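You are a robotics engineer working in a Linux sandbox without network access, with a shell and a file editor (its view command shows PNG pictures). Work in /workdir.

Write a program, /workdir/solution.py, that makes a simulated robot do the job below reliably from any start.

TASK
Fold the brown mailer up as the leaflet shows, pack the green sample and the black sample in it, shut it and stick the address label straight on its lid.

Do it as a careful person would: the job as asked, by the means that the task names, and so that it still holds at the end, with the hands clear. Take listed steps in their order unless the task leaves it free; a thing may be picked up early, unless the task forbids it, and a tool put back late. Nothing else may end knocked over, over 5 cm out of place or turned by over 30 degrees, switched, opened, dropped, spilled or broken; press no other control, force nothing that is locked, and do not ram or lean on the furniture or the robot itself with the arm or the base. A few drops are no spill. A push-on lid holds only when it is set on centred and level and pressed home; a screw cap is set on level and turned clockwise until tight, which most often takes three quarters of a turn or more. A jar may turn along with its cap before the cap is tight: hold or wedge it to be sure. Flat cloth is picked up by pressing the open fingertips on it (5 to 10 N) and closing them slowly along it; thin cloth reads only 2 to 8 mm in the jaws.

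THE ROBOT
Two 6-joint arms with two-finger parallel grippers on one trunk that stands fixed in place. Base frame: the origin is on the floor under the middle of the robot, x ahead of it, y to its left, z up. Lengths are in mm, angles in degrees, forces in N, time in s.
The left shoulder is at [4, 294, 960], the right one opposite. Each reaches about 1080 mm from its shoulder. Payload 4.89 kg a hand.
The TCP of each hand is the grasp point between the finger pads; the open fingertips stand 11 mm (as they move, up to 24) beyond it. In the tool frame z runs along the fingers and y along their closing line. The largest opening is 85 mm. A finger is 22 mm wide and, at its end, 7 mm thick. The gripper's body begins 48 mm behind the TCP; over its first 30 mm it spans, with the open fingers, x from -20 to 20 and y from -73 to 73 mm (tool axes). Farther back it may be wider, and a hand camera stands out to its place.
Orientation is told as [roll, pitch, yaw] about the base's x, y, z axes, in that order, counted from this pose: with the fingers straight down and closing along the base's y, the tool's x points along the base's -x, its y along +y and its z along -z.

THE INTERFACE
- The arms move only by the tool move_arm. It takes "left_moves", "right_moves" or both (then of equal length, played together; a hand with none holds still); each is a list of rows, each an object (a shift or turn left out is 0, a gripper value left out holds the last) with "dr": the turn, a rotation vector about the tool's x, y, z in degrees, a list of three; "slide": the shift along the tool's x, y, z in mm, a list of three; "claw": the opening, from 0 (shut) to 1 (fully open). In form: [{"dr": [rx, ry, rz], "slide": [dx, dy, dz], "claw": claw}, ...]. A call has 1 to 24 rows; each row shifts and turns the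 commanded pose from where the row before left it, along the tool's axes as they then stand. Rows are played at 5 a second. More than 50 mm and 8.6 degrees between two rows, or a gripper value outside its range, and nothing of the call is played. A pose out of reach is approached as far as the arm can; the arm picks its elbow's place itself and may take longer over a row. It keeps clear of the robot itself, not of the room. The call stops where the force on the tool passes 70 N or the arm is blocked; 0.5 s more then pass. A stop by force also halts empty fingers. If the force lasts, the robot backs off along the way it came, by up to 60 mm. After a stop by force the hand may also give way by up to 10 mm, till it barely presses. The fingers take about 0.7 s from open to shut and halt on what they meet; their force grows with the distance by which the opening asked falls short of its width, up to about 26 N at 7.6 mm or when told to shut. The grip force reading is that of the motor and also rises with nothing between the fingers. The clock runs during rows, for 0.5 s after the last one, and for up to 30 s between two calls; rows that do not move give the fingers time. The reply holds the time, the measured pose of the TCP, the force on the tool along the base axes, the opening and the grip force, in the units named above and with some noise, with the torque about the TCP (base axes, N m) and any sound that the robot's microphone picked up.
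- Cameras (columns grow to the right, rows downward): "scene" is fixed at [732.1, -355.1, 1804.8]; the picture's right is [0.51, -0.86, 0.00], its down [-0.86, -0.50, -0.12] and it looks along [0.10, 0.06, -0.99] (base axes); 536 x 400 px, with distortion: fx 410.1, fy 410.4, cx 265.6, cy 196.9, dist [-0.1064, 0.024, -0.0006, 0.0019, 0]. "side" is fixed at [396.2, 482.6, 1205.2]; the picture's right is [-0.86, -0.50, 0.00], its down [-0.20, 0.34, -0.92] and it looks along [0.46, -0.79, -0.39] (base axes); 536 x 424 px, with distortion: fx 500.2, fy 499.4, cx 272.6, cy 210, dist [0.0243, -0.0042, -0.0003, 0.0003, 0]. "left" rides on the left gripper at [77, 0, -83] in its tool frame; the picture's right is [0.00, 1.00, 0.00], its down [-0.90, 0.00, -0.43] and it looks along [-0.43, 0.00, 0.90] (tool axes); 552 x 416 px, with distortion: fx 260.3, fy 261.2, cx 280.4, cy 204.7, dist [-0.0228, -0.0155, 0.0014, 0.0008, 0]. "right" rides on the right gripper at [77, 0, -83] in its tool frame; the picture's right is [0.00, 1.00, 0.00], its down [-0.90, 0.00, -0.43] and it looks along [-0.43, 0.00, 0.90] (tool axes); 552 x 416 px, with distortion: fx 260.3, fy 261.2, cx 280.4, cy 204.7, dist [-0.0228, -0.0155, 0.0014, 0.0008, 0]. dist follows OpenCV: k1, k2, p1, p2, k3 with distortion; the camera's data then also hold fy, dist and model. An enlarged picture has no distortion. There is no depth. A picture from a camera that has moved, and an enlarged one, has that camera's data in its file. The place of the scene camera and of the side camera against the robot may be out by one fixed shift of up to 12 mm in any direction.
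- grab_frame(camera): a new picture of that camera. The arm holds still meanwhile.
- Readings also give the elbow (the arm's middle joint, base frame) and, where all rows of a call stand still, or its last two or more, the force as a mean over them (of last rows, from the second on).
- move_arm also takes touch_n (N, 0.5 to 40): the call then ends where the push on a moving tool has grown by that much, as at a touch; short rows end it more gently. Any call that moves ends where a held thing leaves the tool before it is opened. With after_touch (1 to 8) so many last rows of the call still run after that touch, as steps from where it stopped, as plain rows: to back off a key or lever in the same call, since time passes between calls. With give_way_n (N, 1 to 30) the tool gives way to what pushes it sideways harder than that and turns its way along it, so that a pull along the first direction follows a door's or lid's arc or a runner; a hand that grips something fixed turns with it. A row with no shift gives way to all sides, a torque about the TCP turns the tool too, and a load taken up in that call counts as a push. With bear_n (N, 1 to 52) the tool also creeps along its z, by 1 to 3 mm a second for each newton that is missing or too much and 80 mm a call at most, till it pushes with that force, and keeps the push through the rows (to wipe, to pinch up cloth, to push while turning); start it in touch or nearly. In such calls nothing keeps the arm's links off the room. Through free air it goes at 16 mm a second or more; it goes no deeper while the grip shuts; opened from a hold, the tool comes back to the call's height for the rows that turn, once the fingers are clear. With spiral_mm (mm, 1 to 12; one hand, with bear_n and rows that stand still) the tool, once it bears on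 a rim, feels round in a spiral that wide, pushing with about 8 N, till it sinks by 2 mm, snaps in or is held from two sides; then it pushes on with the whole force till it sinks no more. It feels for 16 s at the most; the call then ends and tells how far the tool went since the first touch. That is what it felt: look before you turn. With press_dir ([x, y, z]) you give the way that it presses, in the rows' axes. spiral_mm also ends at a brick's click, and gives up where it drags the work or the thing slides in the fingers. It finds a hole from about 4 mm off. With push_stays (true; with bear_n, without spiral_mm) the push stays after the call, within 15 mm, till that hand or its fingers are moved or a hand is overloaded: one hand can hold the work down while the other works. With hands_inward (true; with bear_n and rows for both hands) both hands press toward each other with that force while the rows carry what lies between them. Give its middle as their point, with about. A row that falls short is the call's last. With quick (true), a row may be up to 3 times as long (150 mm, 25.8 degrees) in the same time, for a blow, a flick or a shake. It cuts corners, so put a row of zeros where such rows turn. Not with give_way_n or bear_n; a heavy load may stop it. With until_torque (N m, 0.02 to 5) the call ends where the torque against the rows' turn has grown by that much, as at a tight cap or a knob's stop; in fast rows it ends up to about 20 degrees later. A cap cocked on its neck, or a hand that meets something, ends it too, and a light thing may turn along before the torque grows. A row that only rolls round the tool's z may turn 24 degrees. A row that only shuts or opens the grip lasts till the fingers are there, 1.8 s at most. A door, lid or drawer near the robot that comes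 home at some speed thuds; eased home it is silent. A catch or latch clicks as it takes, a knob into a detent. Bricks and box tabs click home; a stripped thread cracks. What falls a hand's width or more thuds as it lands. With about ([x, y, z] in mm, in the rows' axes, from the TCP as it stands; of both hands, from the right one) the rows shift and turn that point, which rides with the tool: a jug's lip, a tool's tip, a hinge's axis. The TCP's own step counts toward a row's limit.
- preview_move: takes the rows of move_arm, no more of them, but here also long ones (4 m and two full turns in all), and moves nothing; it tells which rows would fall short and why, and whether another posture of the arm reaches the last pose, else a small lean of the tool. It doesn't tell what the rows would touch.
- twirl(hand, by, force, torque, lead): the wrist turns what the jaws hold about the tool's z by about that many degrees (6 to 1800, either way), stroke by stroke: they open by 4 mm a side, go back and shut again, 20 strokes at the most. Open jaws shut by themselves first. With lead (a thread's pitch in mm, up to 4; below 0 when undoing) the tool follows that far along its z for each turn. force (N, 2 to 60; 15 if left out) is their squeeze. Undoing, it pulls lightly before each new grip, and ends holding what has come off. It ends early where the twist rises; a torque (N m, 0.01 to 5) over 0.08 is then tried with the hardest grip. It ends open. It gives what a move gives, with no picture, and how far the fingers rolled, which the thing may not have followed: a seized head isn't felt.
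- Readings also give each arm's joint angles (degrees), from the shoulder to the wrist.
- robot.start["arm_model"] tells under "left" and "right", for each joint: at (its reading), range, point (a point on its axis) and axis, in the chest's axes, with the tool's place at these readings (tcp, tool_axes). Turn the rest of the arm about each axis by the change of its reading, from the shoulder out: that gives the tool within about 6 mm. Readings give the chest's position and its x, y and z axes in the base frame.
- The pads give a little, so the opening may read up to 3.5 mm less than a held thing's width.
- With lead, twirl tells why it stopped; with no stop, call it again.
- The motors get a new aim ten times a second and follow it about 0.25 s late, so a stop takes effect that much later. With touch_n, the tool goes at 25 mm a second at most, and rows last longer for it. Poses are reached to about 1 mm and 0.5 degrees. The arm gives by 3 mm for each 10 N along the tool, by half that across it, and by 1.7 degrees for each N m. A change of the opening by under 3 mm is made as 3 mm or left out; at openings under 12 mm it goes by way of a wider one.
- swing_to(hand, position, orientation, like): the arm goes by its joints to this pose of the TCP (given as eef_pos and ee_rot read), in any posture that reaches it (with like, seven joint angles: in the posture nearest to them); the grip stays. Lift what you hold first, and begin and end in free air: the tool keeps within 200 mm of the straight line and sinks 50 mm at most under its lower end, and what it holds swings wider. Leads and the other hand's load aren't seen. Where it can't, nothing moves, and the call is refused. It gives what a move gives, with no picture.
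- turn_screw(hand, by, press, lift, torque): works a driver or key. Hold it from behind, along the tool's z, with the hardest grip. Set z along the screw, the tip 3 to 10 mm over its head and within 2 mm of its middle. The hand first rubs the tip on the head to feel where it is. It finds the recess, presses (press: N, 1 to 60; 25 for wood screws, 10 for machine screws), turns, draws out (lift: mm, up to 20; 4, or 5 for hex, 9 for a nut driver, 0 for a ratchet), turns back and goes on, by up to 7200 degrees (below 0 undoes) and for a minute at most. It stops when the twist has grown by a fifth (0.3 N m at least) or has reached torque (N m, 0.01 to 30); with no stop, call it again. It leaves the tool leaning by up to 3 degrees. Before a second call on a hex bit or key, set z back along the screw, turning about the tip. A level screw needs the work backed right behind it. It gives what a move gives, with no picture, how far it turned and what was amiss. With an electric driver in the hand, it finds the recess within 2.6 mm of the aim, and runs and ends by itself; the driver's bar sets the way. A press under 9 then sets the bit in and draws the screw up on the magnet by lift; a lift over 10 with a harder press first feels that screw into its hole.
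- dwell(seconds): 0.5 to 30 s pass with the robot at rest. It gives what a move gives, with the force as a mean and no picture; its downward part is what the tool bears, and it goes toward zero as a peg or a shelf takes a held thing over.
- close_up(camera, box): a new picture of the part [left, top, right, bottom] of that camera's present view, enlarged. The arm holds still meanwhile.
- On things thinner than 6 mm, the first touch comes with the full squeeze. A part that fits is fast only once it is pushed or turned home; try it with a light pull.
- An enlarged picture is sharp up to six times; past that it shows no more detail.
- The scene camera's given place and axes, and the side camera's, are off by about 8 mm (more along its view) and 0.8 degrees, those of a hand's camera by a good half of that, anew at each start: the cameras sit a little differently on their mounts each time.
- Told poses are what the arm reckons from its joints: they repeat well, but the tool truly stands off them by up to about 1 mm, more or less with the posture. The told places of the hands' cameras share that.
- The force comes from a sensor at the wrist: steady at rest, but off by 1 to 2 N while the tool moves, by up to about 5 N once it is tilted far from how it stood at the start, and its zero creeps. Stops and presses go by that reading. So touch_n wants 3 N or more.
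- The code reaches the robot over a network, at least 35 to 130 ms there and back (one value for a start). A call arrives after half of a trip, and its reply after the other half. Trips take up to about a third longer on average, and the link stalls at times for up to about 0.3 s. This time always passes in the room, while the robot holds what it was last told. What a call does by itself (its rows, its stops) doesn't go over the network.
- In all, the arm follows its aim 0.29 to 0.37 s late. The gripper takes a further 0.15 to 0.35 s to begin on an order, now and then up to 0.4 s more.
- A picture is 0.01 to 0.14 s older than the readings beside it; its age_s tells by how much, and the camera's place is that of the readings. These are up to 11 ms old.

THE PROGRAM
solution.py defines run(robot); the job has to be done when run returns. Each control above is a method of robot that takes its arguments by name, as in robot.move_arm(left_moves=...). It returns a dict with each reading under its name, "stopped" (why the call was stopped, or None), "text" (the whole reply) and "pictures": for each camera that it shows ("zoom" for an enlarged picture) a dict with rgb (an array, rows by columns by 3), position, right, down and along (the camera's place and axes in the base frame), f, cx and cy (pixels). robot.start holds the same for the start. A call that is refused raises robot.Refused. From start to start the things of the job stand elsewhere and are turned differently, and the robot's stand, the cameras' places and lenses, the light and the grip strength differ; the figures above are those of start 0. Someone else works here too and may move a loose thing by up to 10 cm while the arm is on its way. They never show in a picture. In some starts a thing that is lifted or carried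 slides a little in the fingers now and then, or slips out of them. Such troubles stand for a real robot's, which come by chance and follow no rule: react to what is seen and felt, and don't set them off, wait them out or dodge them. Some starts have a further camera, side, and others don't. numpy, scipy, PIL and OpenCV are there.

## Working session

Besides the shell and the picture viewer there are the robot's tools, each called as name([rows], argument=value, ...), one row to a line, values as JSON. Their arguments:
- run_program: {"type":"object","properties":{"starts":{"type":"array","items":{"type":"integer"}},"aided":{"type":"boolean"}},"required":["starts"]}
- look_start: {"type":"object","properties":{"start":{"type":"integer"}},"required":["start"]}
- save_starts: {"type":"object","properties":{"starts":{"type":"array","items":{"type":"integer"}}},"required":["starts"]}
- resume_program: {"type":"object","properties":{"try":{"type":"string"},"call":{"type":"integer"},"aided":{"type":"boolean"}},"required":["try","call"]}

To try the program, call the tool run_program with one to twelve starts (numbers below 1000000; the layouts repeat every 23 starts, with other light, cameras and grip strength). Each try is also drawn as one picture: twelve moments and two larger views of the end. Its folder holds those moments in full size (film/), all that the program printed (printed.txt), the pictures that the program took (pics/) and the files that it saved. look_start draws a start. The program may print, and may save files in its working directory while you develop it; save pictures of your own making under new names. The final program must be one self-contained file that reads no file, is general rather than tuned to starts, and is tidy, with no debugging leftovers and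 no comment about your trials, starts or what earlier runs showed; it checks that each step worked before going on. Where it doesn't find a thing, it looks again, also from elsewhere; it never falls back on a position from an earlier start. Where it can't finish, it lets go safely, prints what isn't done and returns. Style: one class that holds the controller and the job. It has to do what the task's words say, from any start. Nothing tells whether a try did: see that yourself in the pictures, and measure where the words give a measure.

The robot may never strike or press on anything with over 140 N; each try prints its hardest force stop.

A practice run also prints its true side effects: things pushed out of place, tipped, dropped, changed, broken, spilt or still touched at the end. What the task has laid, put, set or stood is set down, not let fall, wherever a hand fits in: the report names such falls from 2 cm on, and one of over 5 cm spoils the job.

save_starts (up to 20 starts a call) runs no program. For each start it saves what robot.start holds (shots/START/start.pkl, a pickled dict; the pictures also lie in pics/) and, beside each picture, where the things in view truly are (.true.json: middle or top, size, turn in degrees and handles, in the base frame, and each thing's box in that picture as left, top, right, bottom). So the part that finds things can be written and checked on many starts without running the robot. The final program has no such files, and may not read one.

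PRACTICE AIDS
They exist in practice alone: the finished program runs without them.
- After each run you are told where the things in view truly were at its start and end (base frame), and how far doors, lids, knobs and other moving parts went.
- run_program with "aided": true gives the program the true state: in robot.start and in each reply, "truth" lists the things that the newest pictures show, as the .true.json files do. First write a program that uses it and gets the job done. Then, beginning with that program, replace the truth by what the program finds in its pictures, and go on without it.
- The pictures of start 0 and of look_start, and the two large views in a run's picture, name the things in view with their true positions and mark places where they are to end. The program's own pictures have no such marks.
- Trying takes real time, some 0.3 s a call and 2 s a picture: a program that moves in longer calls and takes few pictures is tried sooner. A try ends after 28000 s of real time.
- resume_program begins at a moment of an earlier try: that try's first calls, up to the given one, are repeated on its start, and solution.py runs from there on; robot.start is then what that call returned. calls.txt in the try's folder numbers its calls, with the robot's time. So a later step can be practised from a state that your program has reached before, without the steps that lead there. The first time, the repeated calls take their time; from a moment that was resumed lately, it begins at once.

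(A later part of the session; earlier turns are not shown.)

View /tmp/m.png

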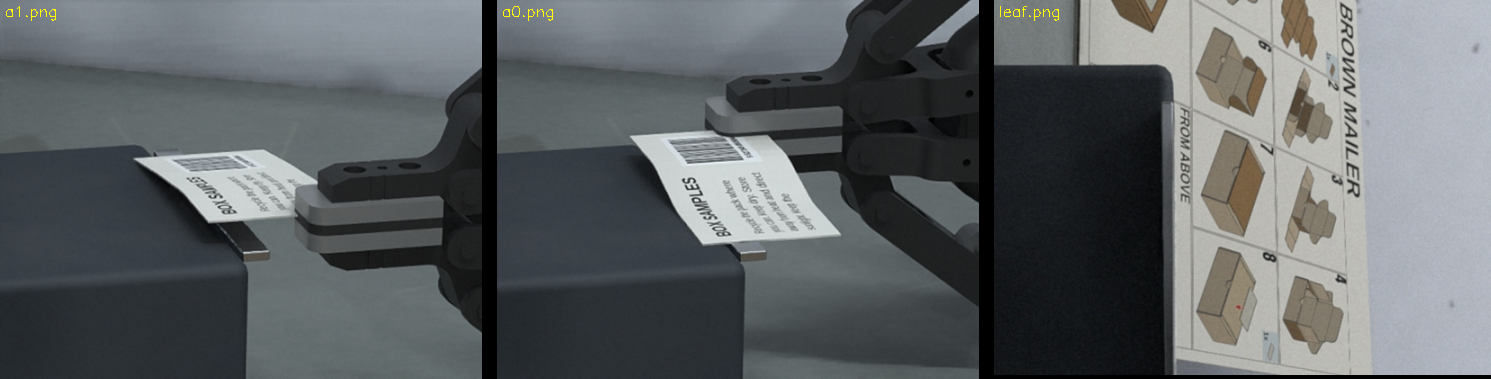

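```bash
cd /workdir && cat dev/base.py && ls dev tmp runs
```

```text
import numpy as np, cv2, pickle, time
from scipy.spatial.transform import Rotation as Rot
np.set_printoptions(precision=1,suppress=True,linewidth=200)
import builtins
_log=open('log.txt','w')
def print(*a): builtins.print(*a,file=_log,flush=True)
DOWN=np.diag([-1.,1.,-1.])
def rot(axis,deg):
    a=np.array({'x':[1,0,0],'y':[0,1,0],'z':[0,0,1]}[axis] if isinstance(axis,str) else axis,float)
    return Rot.from_rotvec(a/np.linalg.norm(a)*np.radians(deg)).as_matrix()
def tip_len(opening):
    s=(opening/2-5.7)/57.5
    return 11+57.5*(np.sqrt(1-s*s)-0.768)
class Quit(Exception): pass
class Dev:
    def __init__(s,robot):
        s.r=robot;s.last=robot.start;s.truth={};s.cmd={};s.claw={};s.n=0;s.log=[]
        s.take(robot.start)
        for h in('left','right'): s.cmd[h]=s.pose(h);s.claw[h]=min(1,max(0,s.last[h+'_opening']/85))
    def take(s,rep):
        if 'left_eef_pos' in rep: s.last=rep
        if rep.get('truth'):
            t=rep['truth']; t=t['things'] if isinstance(t,dict) else t
            s.seen={x['name'].replace('brown mailer ','') :x for x in t}
            s.truth.update(s.seen)
        return rep
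    def pose(s,h):
        return np.array(s.last[h+'_eef_pos'],float),Rot.from_euler('xyz',s.last[h+'_ee_rot'],degrees=True).as_matrix()@DOWN
    def force(s,h): return np.array(s.last[h+'_ft_force'])
    def path(s,step=40,turn=8,hold=0,opts={},**ways):
        n=len(next(iter(ways.values())))
        rows={h:[] for h in ways};cur={h:s.cmd[h] for h in ways};poses={h:[] for h in ways}
        for i in range(n):
            k=1
            for h,w in ways.items():
                p,R=cur[h];q,Q=w[i][:2]
                k=max(k,int(np.ceil(np.linalg.norm(q-p)/step-1e-6)),int(np.ceil(np.degrees(Rot.from_matrix(R.T@Q).magnitude())/turn-1e-6)))
            for h,w in ways.items():
                p,R=cur[h];q,Q=w[i][:2];q=np.array(q,float);rv=Rot.from_matrix(R.T@Q).as_rotvec()/k;d=(q-p)/k
                c0=s.claw[h];c1=w[i][2]/85 if len(w[i])>2 and w[i][2] is not None else c0
                for j in range(k):
                    row={'dr':np.degrees(rv).tolist(),'slide':(R.T@d).tolist()}
                    if c1!=c0: row['claw']=float(np.clip(c0+(c1-c0)*(j+1)/k,0,1))
                    rows[h].append(row);R=R@Rot.from_rotvec(rv).as_matrix();p=p+d;poses[h].append((p,R))
                s.claw[h]=c1;cur[h]=(p,R)
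        for h in ways:
            rows[h]+=[{'dr':[0,0,0],'slide':[0,0,0]}]*hold;poses[h]+=[cur[h]]*hold
        N=len(next(iter(rows.values())))
        for a in range(0,N,24):
            rep=s.take(s.r.move_arm(**{h+'_moves':rows[h][a:a+24] for h in ways},**opts));s.n+=1
            for h in ways: s.cmd[h]=poses[h][min(a+23,N-1)]
            extra=[l for l in rep['text'].split('\n') if not l.startswith(('t:','left_','right_','chest','truth')) and 'joints allow' not in l]
            if extra: print('  text:',' | '.join(extra)[:400])
            for h in ways:
                if not rep['stopped'] and not opts and np.linalg.norm(s.pose(h)[0]-s.cmd[h][0])>30: s.st(h,'SHORT');print(s.last[h+'_joint angles']);raise Quit()
            if rep['stopped'] or opts:
                for h in ways: s.cmd[h]=s.pose(h)
            if rep['stopped']:
                if 'blocked' in rep['stopped']: raise Quit()
                return rep
        return rep
    def go(s,h,p,R=None,o=None,step=40,turn=8,hold=0,**opts):
        return s.path(step=step,turn=turn,hold=hold,opts=opts,**{h:[(np.array(p,float),s.cmd[h][1] if R is None else R,o)]})
    def by(s,h,d,**k): return s.go(h,s.cmd[h][0]+np.array(d,float),**k)
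    def grip(s,h,o):
        s.claw[h]=o/85
        return s.take(s.r.move_arm(**{h+'_moves':[{'claw':o/85}]}))
    def st(s,h,tag=''):
        p,R=s.pose(h);print(tag,'t',s.last['t'],h[0],'err',p-s.cmd[h][0],'F',s.force(h),'o',s.last[h+'_opening'])
    def pic(s,cam,name=None):
        p=s.take(s.r.grab_frame(camera=cam))['pictures'][cam]
        if name: s.save(p,name)
        return p
    def save(s,p,name):
        cv2.imwrite(name+'.png',p['rgb'][:,:,::-1]);pickle.dump(p,open(name+'.pkl','wb'))
    def proj(s,p,X):
        d=np.atleast_2d(X)-p['position'];c=np.stack([d@p['right'],d@p['down'],d@p['along']],1)
        K=np.array([[p['f'],0,p['cx']],[0,p.get('fy',p['f']),p['cy']],[0,0,1]])
        return cv2.projectPoints(c,np.zeros(3),np.zeros(3),K,np.array(p.get('dist',np.zeros(5)),float))[0][:,0]
    def zoom(s,cam,X,size,name=None):
        p=s.r.start['pictures'].get(cam) if cam in('scene','side') else None
        if p is None:
            if not hasattr(s,'fixed'): s.fixed={}
            if cam in s.fixed: p=s.fixed[cam]
            else:
                p=s.pic(cam)
                if cam in('scene','side'): s.fixed[cam]=p
        c=s.proj(p,np.array(X,float))[0];r=size/2*p['f']/((np.array(X)-p['position'])@p['along'])
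        H,W=p['rgb'].shape[:2]
        box=[int(max(0,c[0]-r)),int(max(0,c[1]-r*.75)),int(min(W-1,c[0]+r)),int(min(H-1,c[1]+r*.75))]
        z=s.take(s.r.close_up(camera=cam,box=box))['pictures']['zoom']
        if name: s.save(z,name)
        return z
    def frame(s):
        m=s.truth['brown mailer'];s.o=np.array([m['centre'][0],m['centre'][1],730.]);s.M=rot('z',m['yaw'])
    def W(s,u,v,z): return s.o+s.M@np.array([u,v,z],float)
    def angles(s,tag=''):
        m=s.truth['brown mailer']
        print('   ',tag,'[%d %d %d yaw %d tilt %d]'%(*m['centre'],m['yaw'],m.get('tilt')),' '.join(''.join(w[0] for w in k.split()).upper()+'=%.0f'%v['now'] for k,v in sorted(s.seen.items()) if 'now' in v and abs(v['now'])>2))
def unit(v): v=np.array(v,float);return v/np.linalg.norm(v)
def tool(z,x):
    z=unit(z);x=np.array(x,float);x=unit(x-z*(x@z));return np.stack([x,np.cross(z,x),z],1)
class Arm:
    def __init__(s,m,chest):
        keep=[0,1,3,4,5,6]
        s.at=np.array(m['at'])[keep];s.lim=np.array(m['range'])[keep];s.pt=np.array(m['point'])[keep]+chest;s.ax=np.array(m['axis'])[keep]
        s.ax/=np.linalg.norm(s.ax,axis=1)[:,None];s.tcp=np.array(m['tcp'])+chest;s.R=np.array(m['tool_axes']).T
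    def fk(s,q):
        R=np.eye(3);t=np.zeros(3);P=[];A=[]
        for a,p,d in zip(s.ax,s.pt,np.radians(q-s.at)):
            P.append(R@p+t);A.append(R@a)
            K=np.array([[0,-a[2],a[1]],[a[2],0,-a[0]],[-a[1],a[0],0]]);Q=np.eye(3)+np.sin(d)*K+(1-np.cos(d))*K@K
            t=t+R@(p-Q@p);R=R@Q
        return R@s.tcp+t,R@s.R,np.array(P),np.array(A)
    def ik(s,p,R,q):
        q=np.array(q,float)
        for i in range(60):
            x,Q,P,A=s.fk(q);e=np.r_[p-x,200*cv2.Rodrigues(R@Q.T)[0].ravel()]
            if np.linalg.norm(e)<.3: return q,0.
            J=np.r_[np.cross(A,x-P).T,200*A.T];d=np.linalg.solve(J.T@J+100*np.eye(6),J.T@e)
            q+=np.degrees(d*min(1,.3/np.abs(d).max()))
        return q,np.linalg.norm(e)
dev:
L.sh
base.py
e1.py
e2.py
geo.py
k1.py
kin.py
m.py
m_ok1.py
r.py
tools.py

runs:
003_start4
004_start5
005_start11
006_start11
007_start11
008_start11
009_start11
010_start19
011_start19
012_start19
013_start19
014_start19
015_start19
016_start19
017_start19
018_start19
019_start19
020_start19
021_start19
022_start19
023_start19
024_start19
025_start19
026_start19
027_start19
028_start19
029_start19
030_start19
031_start19
032_start19
033_start19
034_start19

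tmp:
a.png
b.png
mont.py
```

```bash
cd /workdir && cat dev/m.py && cat dev/r.py && cat dev/L.sh && cat dev/tools.py && cat dev/kin.py
```

```text
X_,Y_,Z_=np.eye(3)
TZ=730.;EDGE=610.
class Job(Dev):
    def tips(s,h,way,**k):
        """way: (tip,R,opening)"""
        out=[];o=s.claw[h]*85
        for w in way:
            o=w[2] if len(w)>2 and w[2] is not None else o
            out.append((np.array(w[0],float)-w[1][:,2]*tip_len(o),w[1],o))
        step=k.pop('step',40);turn=k.pop('turn',8);hold=k.pop('hold',0)
        return s.path(step=step,turn=turn,hold=hold,opts=k,**{h:out})
    def tip(s,h): p,R=s.cmd[h];return p+R[:,2]*tip_len(s.claw[h]*85)
    def look(s):
        s.frame()
    def shift(s,side,poses):
        s.look();h='right'
        def fork(o,M,u,z,op): return (o+M@np.array([side*u,0,z]),tool(-Z_,-side*M[:,0]),op)
        s.tips(h,[fork(s.o,s.M,188,60,85)])
        s.tips(h,[fork(s.o,s.M,188,10,85),fork(s.o,s.M,188,1,85)],step=20,hold=1);s.st(h,'down')
        s.tips(h,[fork(s.o,s.M,188,1.5,81),fork(s.o,s.M,188,1,77)],hold=3);s.st(h,'forked');s.angles()
        s.tips(h,[fork(s.o,s.M,180,.6,77)],step=4,hold=1);s.st(h,'wedged');s.angles()
        o,yaw=s.o,s.truth['brown mailer']['yaw']
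        for x,y,a in poses:
            n=int(max(abs(a-yaw)/5,np.hypot(x-o[0],y-o[1])/12))+1
            s.tips(h,[fork(o+(np.array([x,y,TZ])-o)*t,rot('z',yaw+(a-yaw)*t),180,.6,77) for t in np.arange(1,n+1)/n],hold=1,step=30)
            o,yaw=np.array([x,y,TZ]),a;s.st(h,'moved');s.angles(str((x,y,a)))
        M=rot('z',yaw)
        s.tips(h,[fork(o,M,181,1.5,85)],hold=3)
        s.tips(h,[fork(o,M,181,80,85)]);s.angles('released')
    def home(s,h):
        s.go(h,[520,200 if h=='left' else -450,980],DOWN)
    def press(s,h,P,R,F=38):
        s.tips(h,[(P+Z_*8,R,0)],hold=2);f0=s.force(h)
        s.tips(h,[(P-Z_*F/2.4+[-3,0,0],R)],step=6,hold=2);f=s.force(h)-f0
        s.by(h,[f[0]/3,f[1]/3,0],hold=2);s.st(h,'hold')
    def lean(s,side,l,fw=0,x=None):
        U,V=s.M[:,0],s.M[:,1]
        return tool(-side*U*np.tan(np.radians(l))+V*np.tan(np.radians(fw))-Z_,-V if x is None else x)
    def wall(s,back):
        s.look();sg=1 if back else -1
        A=-sg*s.M[:,1];B=-np.cross(Z_,A);H=s.W(0,sg*41.5,1.45)
        def push(th,b=50,r=47):
            ph=np.radians(np.clip(th-32,15,78));t=np.radians(th)
            R=tool(A*np.cos(ph)-Z_*np.sin(ph),-A*np.sin(ph)-Z_*np.cos(ph))
            d=-A*np.cos(t)+Z_*np.sin(t);n=A*np.sin(t)+Z_*np.cos(t)
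            return H+B*b+d*r-n*1.45-R[:,0]*11,R,0
        def push(th,b=50,r=47):
            ph=np.radians(np.clip(th-32,15,78));t=np.radians(th)
            R=tool(A*np.cos(ph)-Z_*np.sin(ph),-A*np.sin(ph)-Z_*np.cos(ph))
            d=-A*np.cos(t)+Z_*np.sin(t);n=A*np.sin(t)+Z_*np.cos(t)
            return H+B*b+d*r-n*1.45+R[:,0]*11,R,0
        l=np.radians(40);RL=tool(-B*np.sin(l)-Z_*np.cos(l),-A)
        P=H+A*55+B*(134-7.5*np.cos(l))+Z_*(1.45+7.5*np.sin(l))
        s.tips('right',[(P+Z_*100,RL,0)]);s.press('right',P,RL)
        p0,R0,_=push(0)
        if back: way=[(p0-B*250-A*20+Z_*120,R0,0),(p0-B*250-A*10-Z_*95,R0),(p0-A*10-Z_*95,R0)]
        else: way=[(p0-A*40+Z_*120,R0,0),(p0-A*35-Z_*15,R0),(p0-Z_*15,R0)]
        s.tips('left',way)
        s.tips('left',[(p0-Z_*10,R0),push(0)],step=15)
        s.tips('left',[push(t) for t in np.linspace(0,135,21)[1:]],hold=2);s.st('left','135');s.angles()
        f0=s.force('left')
        for th in range(140,171,4):
            s.tips('left',[push(th)],hold=2);s.st('left',str(th));s.angles()
            if np.linalg.norm(s.force('left')-f0)>6: break
        s.take(s.r.dwell(seconds=6));s.angles('held')
        s.tips('left',[push(t) for t in np.linspace(th,80,10)[1:]]+[(push(80)[0]-A*60+Z_*40,push(80)[1])]);s.angles('free')
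        s.tips('right',[(P+Z_*10,RL),(P+Z_*80+B*60,RL)],step=20)
        s.angles('done')
    def hold(s,side):
        s.look();h='left' if side>0 else 'right'
        RH=s.lean(-side,12,8);P=s.W(-side*5,4,4.5);s.held=(h,P,RH,side)
        s.tips(h,[(s.W(-side*120,-40,150),RH,0),(P-RH[:,2]*100,RH)]);s.press(h,P,RH,32)
    def unhold(s):
        h,P,RH,side=s.held
        s.tips(h,[(P-RH[:,2]*10,RH),(P-RH[:,2]*100,RH),(s.W(-side*170,-40,150),RH)],step=25)
    def ears(s,side):
        s.look();U,V=s.M[:,0],s.M[:,1]
        F='right' if side>0 else 'left'
        for f in(1,-1):
            def ear(a,rho=27):
                t=np.radians(a);d=side*U*np.cos(t)+f*V*np.sin(t);n=-side*U*np.sin(t)+f*V*np.cos(t)
                return s.W(side*79.9,-f*45,13.5)+rho*d-n*(1.45+5*abs(np.sin(t))+11*abs(np.cos(t))),s.lean(side,48,0 if f>0 else np.interp(a,[45,120],[0,8])),0
            p,R,_=ear(0)
            s.tips(F,[(s.W(side*175,-f*73,60),R,0),(s.W(side*135,-f*73,16),R),(p-f*V*15,R)])
            s.tips(F,[ear(a) for a in np.linspace(0,158,12)],hold=12);s.st(F,'ear');s.angles()
            s.tips(F,[ear(a) for a in (135,110,90,70)]+[(s.W(side*140,-f*21,25),R),(s.W(side*175,-f*21,60),R)]);s.angles('free')
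        s.tips(F,[(s.W(side*200,-40,120),R)])
    def outer(s,side):
        s.look();U,V=s.M[:,0],s.M[:,1];F='right' if side>0 else 'left';tag=F[0]
        R=tool(V*np.cos(np.radians(40))-Z_*np.sin(np.radians(40)),-Z_)
        def under(th,r=46):
            t=np.radians(th);return s.W(side*(83.3+r*np.cos(t)+9*np.sin(t)),-34,1.45+r*np.sin(t)-13*np.cos(t)),R,0
        s.tips(F,[(s.W(side*150,-80,90),R,0),(s.W(side*135,-70,-28),R),(s.W(side*130,-34,-28),R)])
        s.tips(F,[under(t) for t in np.linspace(0,36,5)],step=12,hold=1);s.st(F,'up');s.pic(F,tag+'half');s.angles()
        s.tips(F,[under(t) for t in np.linspace(43,84,6)],step=12,hold=8);s.st(F,'up');s.pic(F,tag+'up');s.angles()
        s.tips(F,[under(t) for t in (70,55,40)]+[(under(38)[0]-V*40,R),(s.W(side*200,-80,100),R)],step=25);s.angles('free')
    def seize(s,side):
        s.look();U,V=s.M[:,0],s.M[:,1];h='left' if side>0 else 'right'
        RH=s.lean(-side,22,0,-side*U);G=s.W(-side*10,-41.5,30);s.held=(h,G,RH,side)
        s.tips(h,[(G-RH[:,2]*110-V*5,RH,50),(G-V*5,RH,50)],step=30)
        s.tips(h,[(G-V*5,RH,20),(G,RH,0)],hold=5);s.st(h,'grip');s.angles()
    def slide(s,x,y):
        h,G,RH,side=s.held;M=rot('z',-90);Q=M@s.M.T;o=np.array([x,y,TZ])
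        G=o+Q@(G-s.o);RH=Q@RH;s.o=o;s.M=M;s.held=(h,G,RH,side)
        s.tips(h,[(G,RH)],step=10,hold=1);s.angles('slid')
    def unseize(s):
        h,G,RH,side=s.held
        s.tips(h,[(G,RH,30)],hold=4)
        s.tips(h,[(G-RH[:,2]*110,RH)])
    def inner(s,side):
        s.look();U,V=s.M[:,0],s.M[:,1];F='right' if side>0 else 'left';tag=F[0]
        def two(lo,up):
            lo=s.W(side*lo[0],-6,lo[1]);up=s.W(side*up[0],-6,up[1]);y=unit(lo-up)
            return (lo+up)/2,tool(np.cross(V,y)*side,-V),np.linalg.norm(lo-up)
        s.tips(F,[two((245,55),(213,100)),two((225,25),(193,70))]);s.pic(F,tag+'ready');s.angles('ready')
        s.tips(F,[two((165,25),(133,70)),two((135,28),(103,73))],step=12);s.angles('a')
        s.tips(F,[two((107,43),(75,88))],step=12);s.angles('b')
        s.tips(F,[two((86,45),(55,90))],step=8);s.angles('c')
        s.tips(F,[two((84.8,30),(35,89))],step=6,hold=2);s.st(F,'65');s.pic(F,tag+'65');s.angles()
        if s.truth[F+' inner wall']['now']<0: raise Quit()
        for b,lo,up in ((90,(84.8,28),(28,66)),(115,(84.8,22),(31,40)),(140,(84.8,15),(43,22)),(160,(84.8,11),(58,12.5)),(180,(84.8,10),(75,10))):
            rep=s.tips(F,[two(lo,up)],step=5,hold=3);s.st(F,str(b));s.pic(F,tag+str(b));s.angles()
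        p,R,_=two((84.8,10),(75,10))
        s.tips(F,[(p,R,0)],hold=5);s.st(F,'shut');s.angles()
        s.tips(F,[(p,R,30)],hold=4);s.st(F,'open');s.angles()
        s.tips(F,[(p+Z_*70,R),(s.W(side*170,-40,150),R)],step=20);s.angles()
    def reheld(s,h,side): s.held=(h,s.tip(h),s.cmd[h][1],side);s.claw[h]=0
    def seat(s,side):
        s.look();h='right' if side>0 else 'left';R=s.lean(side,10,8)
        s.tips(h,[(s.W(side*100,-20,130),R,0),(s.W(side*80,-5,70),R)],hold=2)
        s.tips(h,[(s.W(side*80,-5,55),R)],step=4,hold=2);s.st(h,'seat')
        s.tips(h,[(s.W(side*80,-5,100),R,0),(s.W(side*170,-40,150),R)]);s.angles()
    def carry(s,h,P,R,o,Q,S,via=[]):
        s.tips(h,[(v,S) for v in via[:s.n2]]+[(P+Z_*110,R,85),(P+Z_*25,R)]);s.tips(h,[(P+Z_*2,R)],step=10,hold=2);s.st(h,'over')
        s.grip(h,o-10);s.st(h,'gripped');s.claw[h]=(o-10)/85
        L=tip_len(o)
        s.path(**{h:[(P-R[:,2]*L+Z_*110,R)]+[(v,S) for v in via]+[(Q-S[:,2]*L+Z_*110,S)]})
        s.path(step=15,hold=2,**{h:[(Q-S[:,2]*L,S)]});s.st(h,'set')
        s.grip(h,min(85,o+6));s.by(h,[0,0,110],step=25)
    def pack(s):
        h='left';T=tool([np.sin(.2),0,-np.cos(.2)],-X_)
        s.n2=0;b=s.truth['black sample'];Q=rot('z',b['yaw']-180)
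        if b['centre'][0]>900: s.carry(h,np.r_[b['centre'][:2],TZ+5],Q@T,54,np.array([690,100,TZ+5]),rot('z',-90)@T)
        for i,n in enumerate(('green sample','black sample')):
            s.pic('scene');s.look();b=s.truth[n];print(b)
            Q=rot('z',(b['yaw']-90+100)%180-100)
            s.carry(h,np.r_[b['centre'][:2],TZ+5],Q@T,80,s.W(0,0,2.9+17*i+5),s.M@rot('z',90)@T,[s.W(-230,-10,135)]);s.angles(n);s.n2=1
        s.by(h,[-60,0,60]);s.home(h)
    def backwall(s):
        s.look();U,V=s.M[:,0],s.M[:,1];R=tool(-U*.9-V*.7-Z_*.9,Z_)
        s.tips('right',[(s.W(190,120,130),R,0),(s.W(55,85,45),R),(s.W(50,66,45),R)],hold=2);s.st('right','behind')
        for v in (60,56,52,48,44):
            s.tips('right',[(s.W(50,v,45),R)],hold=2);s.st('right',str(v));s.angles()
        s.tips('right',[(s.W(55,85,45),R),(s.W(190,120,130),R)]);s.pic('scene');s.angles()
    def wing(s,side,top=168):
        s.look();U,V=s.M[:,0],s.M[:,1];F='right' if side>0 else 'left';h='left' if side>0 else 'right'
        RH=s.lean(-side,10,0,-side*U);G=s.W(-side*5,41.5,152);s.held=(h,G,RH,side)
        s.tips(h,[(s.W(-side*150,0,260),RH,85),(G-RH[:,2]*70+V*4,RH,85),(G+V*4,RH,85)],step=30)
        s.tips(h,[(G+V*3,RH,30),(G,RH,0)],hold=5);s.st(h,'grip');s.angles()
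        s.by(h,[0,0,-3],hold=1);s.st(h,'load');s.angles()
        def at(W):
            t=np.radians(W);d=side*U*np.cos(t)-V*np.sin(t);n=-side*U*np.sin(t)-V*np.cos(t)
            return s.W(side*72,41.5,104)+40*d-n*(1.45+5*abs(np.sin(t))+11*abs(np.cos(t))),s.lean(side,45,np.interp(W,[45,120],[0,12])),0
        p,R,_=at(0)
        s.tips(F,[(s.W(side*190,75,150),R,0),(p+V*20,R)])
        s.tips(F,[at(a) for a in np.linspace(0,top,14)],hold=14);s.st(F,'wing');s.st(h,'holder');s.angles()
        s.tips(F,[at(a) for a in (135,110,90,70)]+[(s.W(side*180,-10,150),R)]);s.angles('free')
    def untuck(s):
        h,G,RH,side=s.held
        s.tips(h,[(G,RH)]);s.tips(h,[(G,RH,40)],hold=4);s.tips(h,[(G-RH[:,2]*70,RH),(s.W(-side*190,30,230),RH)]);s.pic('scene');s.angles('let go')
    def apex(s,L):
        return s.W(0,41.5-79.5*np.sin(np.radians(L)),60.5+79.5*np.cos(np.radians(L)))
    def crease(s):
        h,G,RH,side=s.held;U,V=s.M[:,0],s.M[:,1];g=G-s.apex(0)
        def at(L,a,out=0,o=None):
            Q=rot(U,a);return s.apex(L)+Q@(g-RH[:,2]*out)-Z_*2,Q@RH,o
        for L,a in ((-12,20),(-22,45),(-28,65),(-30,85)):
            s.tips(h,[at(L,a)],step=10,turn=5,hold=2);s.st(h,str(a));s.angles()
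        s.take(s.r.dwell(seconds=3));s.zoom('side',s.W(0,0,90),400,'crease')
        s.tips(h,[at(-22,65),at(-12,57)],step=10,turn=5);s.angles()
        s.tips(h,[at(-12,57,0,30)],hold=4);s.tips(h,[at(-12,57,60)]);s.pic('scene');s.angles('creased')
    def vee(s,L,T,r1=35,r2=35):
        U,V=s.M[:,0],s.M[:,1];A=s.apex(L)
        d=lambda a:-V*np.sin(np.radians(a))+Z_*np.cos(np.radians(a))
        lo=A-r1*d(L)+1.45*d(L-90);up=A+r2*d(L+T)+1.45*d(L+T-90);y=unit(lo-up)
        return (lo+up)/2,tool(np.cross(y,U),U),min(85,np.linalg.norm(lo-up))
    def behind(s,L,r,tilt,o=85):
        U,V=s.M[:,0],s.M[:,1];d=lambda a:-V*np.sin(np.radians(a))+Z_*np.cos(np.radians(a))
        return s.apex(L)-r*d(L)+1.45*d(L-90)-d(-90-tilt)*o/2,tool(-d(-tilt),U),o
    def shut(s,Tmax):
        s.look();h='right';U,V=s.M[:,0],s.M[:,1]
        p,R,o=s.behind(-15,18,20)
        s.tips(h,[(s.W(170,0,240),R,85),(p+Z_*80,R),(p,R)]);s.st(h,'behind');s.angles()
        s.tips(h,[s.behind(L,20,t) for L,t in ((0,20),(20,24),(42,26))],step=12,hold=1);s.st(h,'pushed');s.angles()
        for L,T,r1,r2 in ((42,55,24,42),(42,80,30,40),(42,100,35,38),(40,120,35,35))+(((35,145,35,35),(30,Tmax,35,35),(30,Tmax,35,35)) if Tmax>140 else ()):
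            s.tips(h,[s.vee(L,T,r1,r2)],step=6,turn=5,hold=3);s.st(h,str((L,T)));s.angles()
        s.pic(h,'vee')
        for L,T,r1,r2 in ((48,122,35,32),(56,118,35,28),(64,112,35,24)):
            s.tips(h,[s.vee(L,T,r1,r2)],step=6,turn=5,hold=3);s.st(h,str((L,T)));s.angles()
        s.pic(h,'carry')
        s.tips(h,[s.behind(64,35,0,80)],hold=3);s.angles('opened')
        for L in (72,82,88,92,96):
            s.tips(h,[s.behind(L,30,0,80)],step=5,hold=2);s.st(h,str(L));s.angles()
        s.take(s.r.dwell(seconds=4))
        s.by(h,[0,0,15],step=4,hold=2);s.angles('up');s.by(h,[0,0,100]);s.unpin();s.home(h);s.take(s.r.dwell(seconds=3));s.pic('scene');s.angles('shut')
    def pin(s,side):
        s.look();h='right' if side>0 else 'left';U=s.M[:,0]
        R=s.lean(side,22,0,side*U);P=s.W(side*90,-5,61);s.pinned=(h,P,R,side)
        s.tips(h,[(s.W(side*170,-20,140),R,40),(P+side*U*8+Z_*25,R),(P+Z_*5,R)],hold=2);s.st(h,'above')
        s.tips(h,[(P-Z_*8-side*U*1.5,R)],step=3,hold=2);s.st(h,'pinned');s.angles()
    def unpin(s):
        h,P,R,side=s.pinned
        s.tips(h,[(P+Z_*8,R),(P+Z_*60+side*s.M[:,0]*70,R)],step=15);s.home(h)
    def swing(s,h,p,R,seed):
        a=Arm(s.r.start['arm_model'][h],np.array(s.r.start['chest position'])) if 'arm_model' in s.r.start else None
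        q=a.ik(p,R,seed)[0] if a else np.array(seed,float)
        rep=s.take(s.r.swing_to(hand=h,position=list(map(float,p)),orientation=Rot.from_matrix(R@DOWN).as_euler('xyz',degrees=True).tolist(),like=np.insert(q,2,0).tolist()))
        s.cmd[h]=(np.array(p,float),R);s.st(h,'swung');print(q,s.last[h+'_joint angles'],rep['stopped'])
    def peel(s,pitch=0,bite=12):
        h='right';l=s.truth['address label'];c=np.array(l['centre'],float);c[2]=805.5;Q=rot('z',l['yaw']+90);A=Q[:,0]
        R=Q@rot('y',pitch-90)@tool(-Z_,Y_);G=c-A*(20-bite)
        def show(t): s.st(h,t);s.zoom('side',c,140,t);s.pic(h,t+'h');print('   ',s.last[h+'_moment'],[(s.seen[k]['centre'],s.seen[k]['tilt']) for k in('address label','label feeder') if k in s.seen])
        s.swing(h,G-A*100+Z_*150,R,[-40,40,110,60,-50,-90])
        s.tips(h,[(G-A*50+Z_*50,R,26),(G-A*30,R,26)]);s.tips(h,[(G,R)],step=10,hold=2);show('a');print(s.last[h+'_joint angles'])
        s.tips(h,[(G,R,12),(G,R,0)],hold=6);show('b')
        for d in (1,2,4,7,12,25):
            s.tips(h,[(G-A*d,R)],step=2,hold=2);show('p%d'%d)
def run(robot):
    s=Job(robot);s.pic('scene');s.frame()
    h='right';l=s.truth['address label'];c=np.array(l['centre'],float);c[2]=805.8;Q=rot('z',l['yaw']+90);A=Q[:,0];B=Q[:,1]
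    R=Q@rot('y',-90)@tool(-Z_,Y_)
    def show(t):
        s.pic(h);p,_=s.pose(h);print(t,'F',Q.T@s.force(h),'M',np.round(100*Q.T@np.array(s.last[h+'_moment'])),'o',s.last[h+'_opening'],s.last[h+'_grasp_force'],[(Q.T@(s.seen[k]['centre']-c),s.seen[k]['yaw'],s.seen[k]['tilt']) for k in('address label','label feeder') if k in s.seen])
    s.swing(h,c-A*100+Z_*150,R,[-40,40,110,60,-50,-90])
    s.tips(h,[(c-A*60+Z_*50,R,20)])
    for b in (46,-46):
        G=c-A*5+B*b
        s.tips(h,[(G-A*35,R,20)]);s.tips(h,[(G,R)],step=10,hold=2);show('open')
        s.tips(h,[(G,R,10),(G,R,0)],hold=6);show('shut')
        for z in (2,4,7):
            s.tips(h,[(G+Z_*z,R)],step=1,hold=2);show(z)
        s.take(s.r.dwell(seconds=5));show('later')
        s.zoom('side',c,140,'a%d'%(b>0))
        s.tips(h,[(G-A*4,R)],step=2,hold=3);show('pull')
        s.tips(h,[(G,R)],step=2);s.tips(h,[(G,R,20)],hold=5);s.tips(h,[(G-A*35,R,20)]);show('off')
    s.zoom('right',s.truth['mailer leaflet']['centre'],440,'leaf')
#!/bin/bash
cd /workdir; d=$(ls -d runs/* | tail -1); echo $d; cat $d/log.txt; tail -1 $d/calls.txt; date +%T
import cv2,numpy as np,pickle,json,sys
sys.path.insert(0,'/workdir/tmp')
from mont import mont
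def proj(p,X):
    d=np.atleast_2d(X)-p['position'];c=np.stack([d@p['right'],d@p['down'],d@p['along']],1)
    x=c[:,0]/c[:,2];y=c[:,1]/c[:,2];k1,k2,p1,p2,k3=p.get('dist',np.zeros(5));r=x*x+y*y
    g=1+k1*r+k2*r*r+k3*r**3
    xd=x*g+2*p1*x*y+p2*(r+2*x*x);yd=y*g+p1*(r+2*y*y)+2*p2*x*y
    return np.stack([p['f']*xd+p['cx'],p.get('fy',p['f'])*yd+p['cy']],1)
def rect(p,o,a,b,n,m):
    I,J=np.meshgrid(np.arange(n),np.arange(m),indexing='ij')
    X=np.array(o,float)+I[...,None]*np.array(a,float)+J[...,None]*np.array(b,float)
    uv=proj(p,X.reshape(-1,3)).reshape(n,m,2).astype(np.float32)
    return cv2.remap(np.ascontiguousarray(p['rgb'][:,:,::-1]),uv[...,0],uv[...,1],cv2.INTER_LINEAR)
def truth(s):
    T={}
    for c in ['scene','side','left','right']:
        for t in json.load(open(f'/workdir/shots/{s}/pics/000_{c}.true.json'))['things']: T[t['name']]=t
    return T
import os;os.chdir('/tmp')
exec(open('/workdir/dev/base.py').read());print=builtins.print
d=pickle.load(open('/workdir/shots/19/start.pkl','rb'))
A={h:Arm(d['arm_model'][h],np.array(d['chest position'])) for h in('left','right')}
X_,Y_,Z_=np.eye(3)
def t(h,tip,R,name='',L=24):
    a=A[h];p=np.array(tip)-L*R[:,2];q=a.at.copy();p0,R0=a.fk(q)[:2]
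    rv=Rot.from_matrix(R0.T@R).as_rotvec()
    for k in np.linspace(0,1,12): q,e=a.ik(p0+(p-p0)*k,R0@Rot.from_rotvec(rv*k).as_matrix(),q)
    P=a.fk(q)[2]
    print(name,h,q,'err %.0f'%e,'OUT' if ((q<a.lim[:,0])|(q>a.lim[:,1])).any() else '','w1',P[3].round(),'w2',P[4].round())
```

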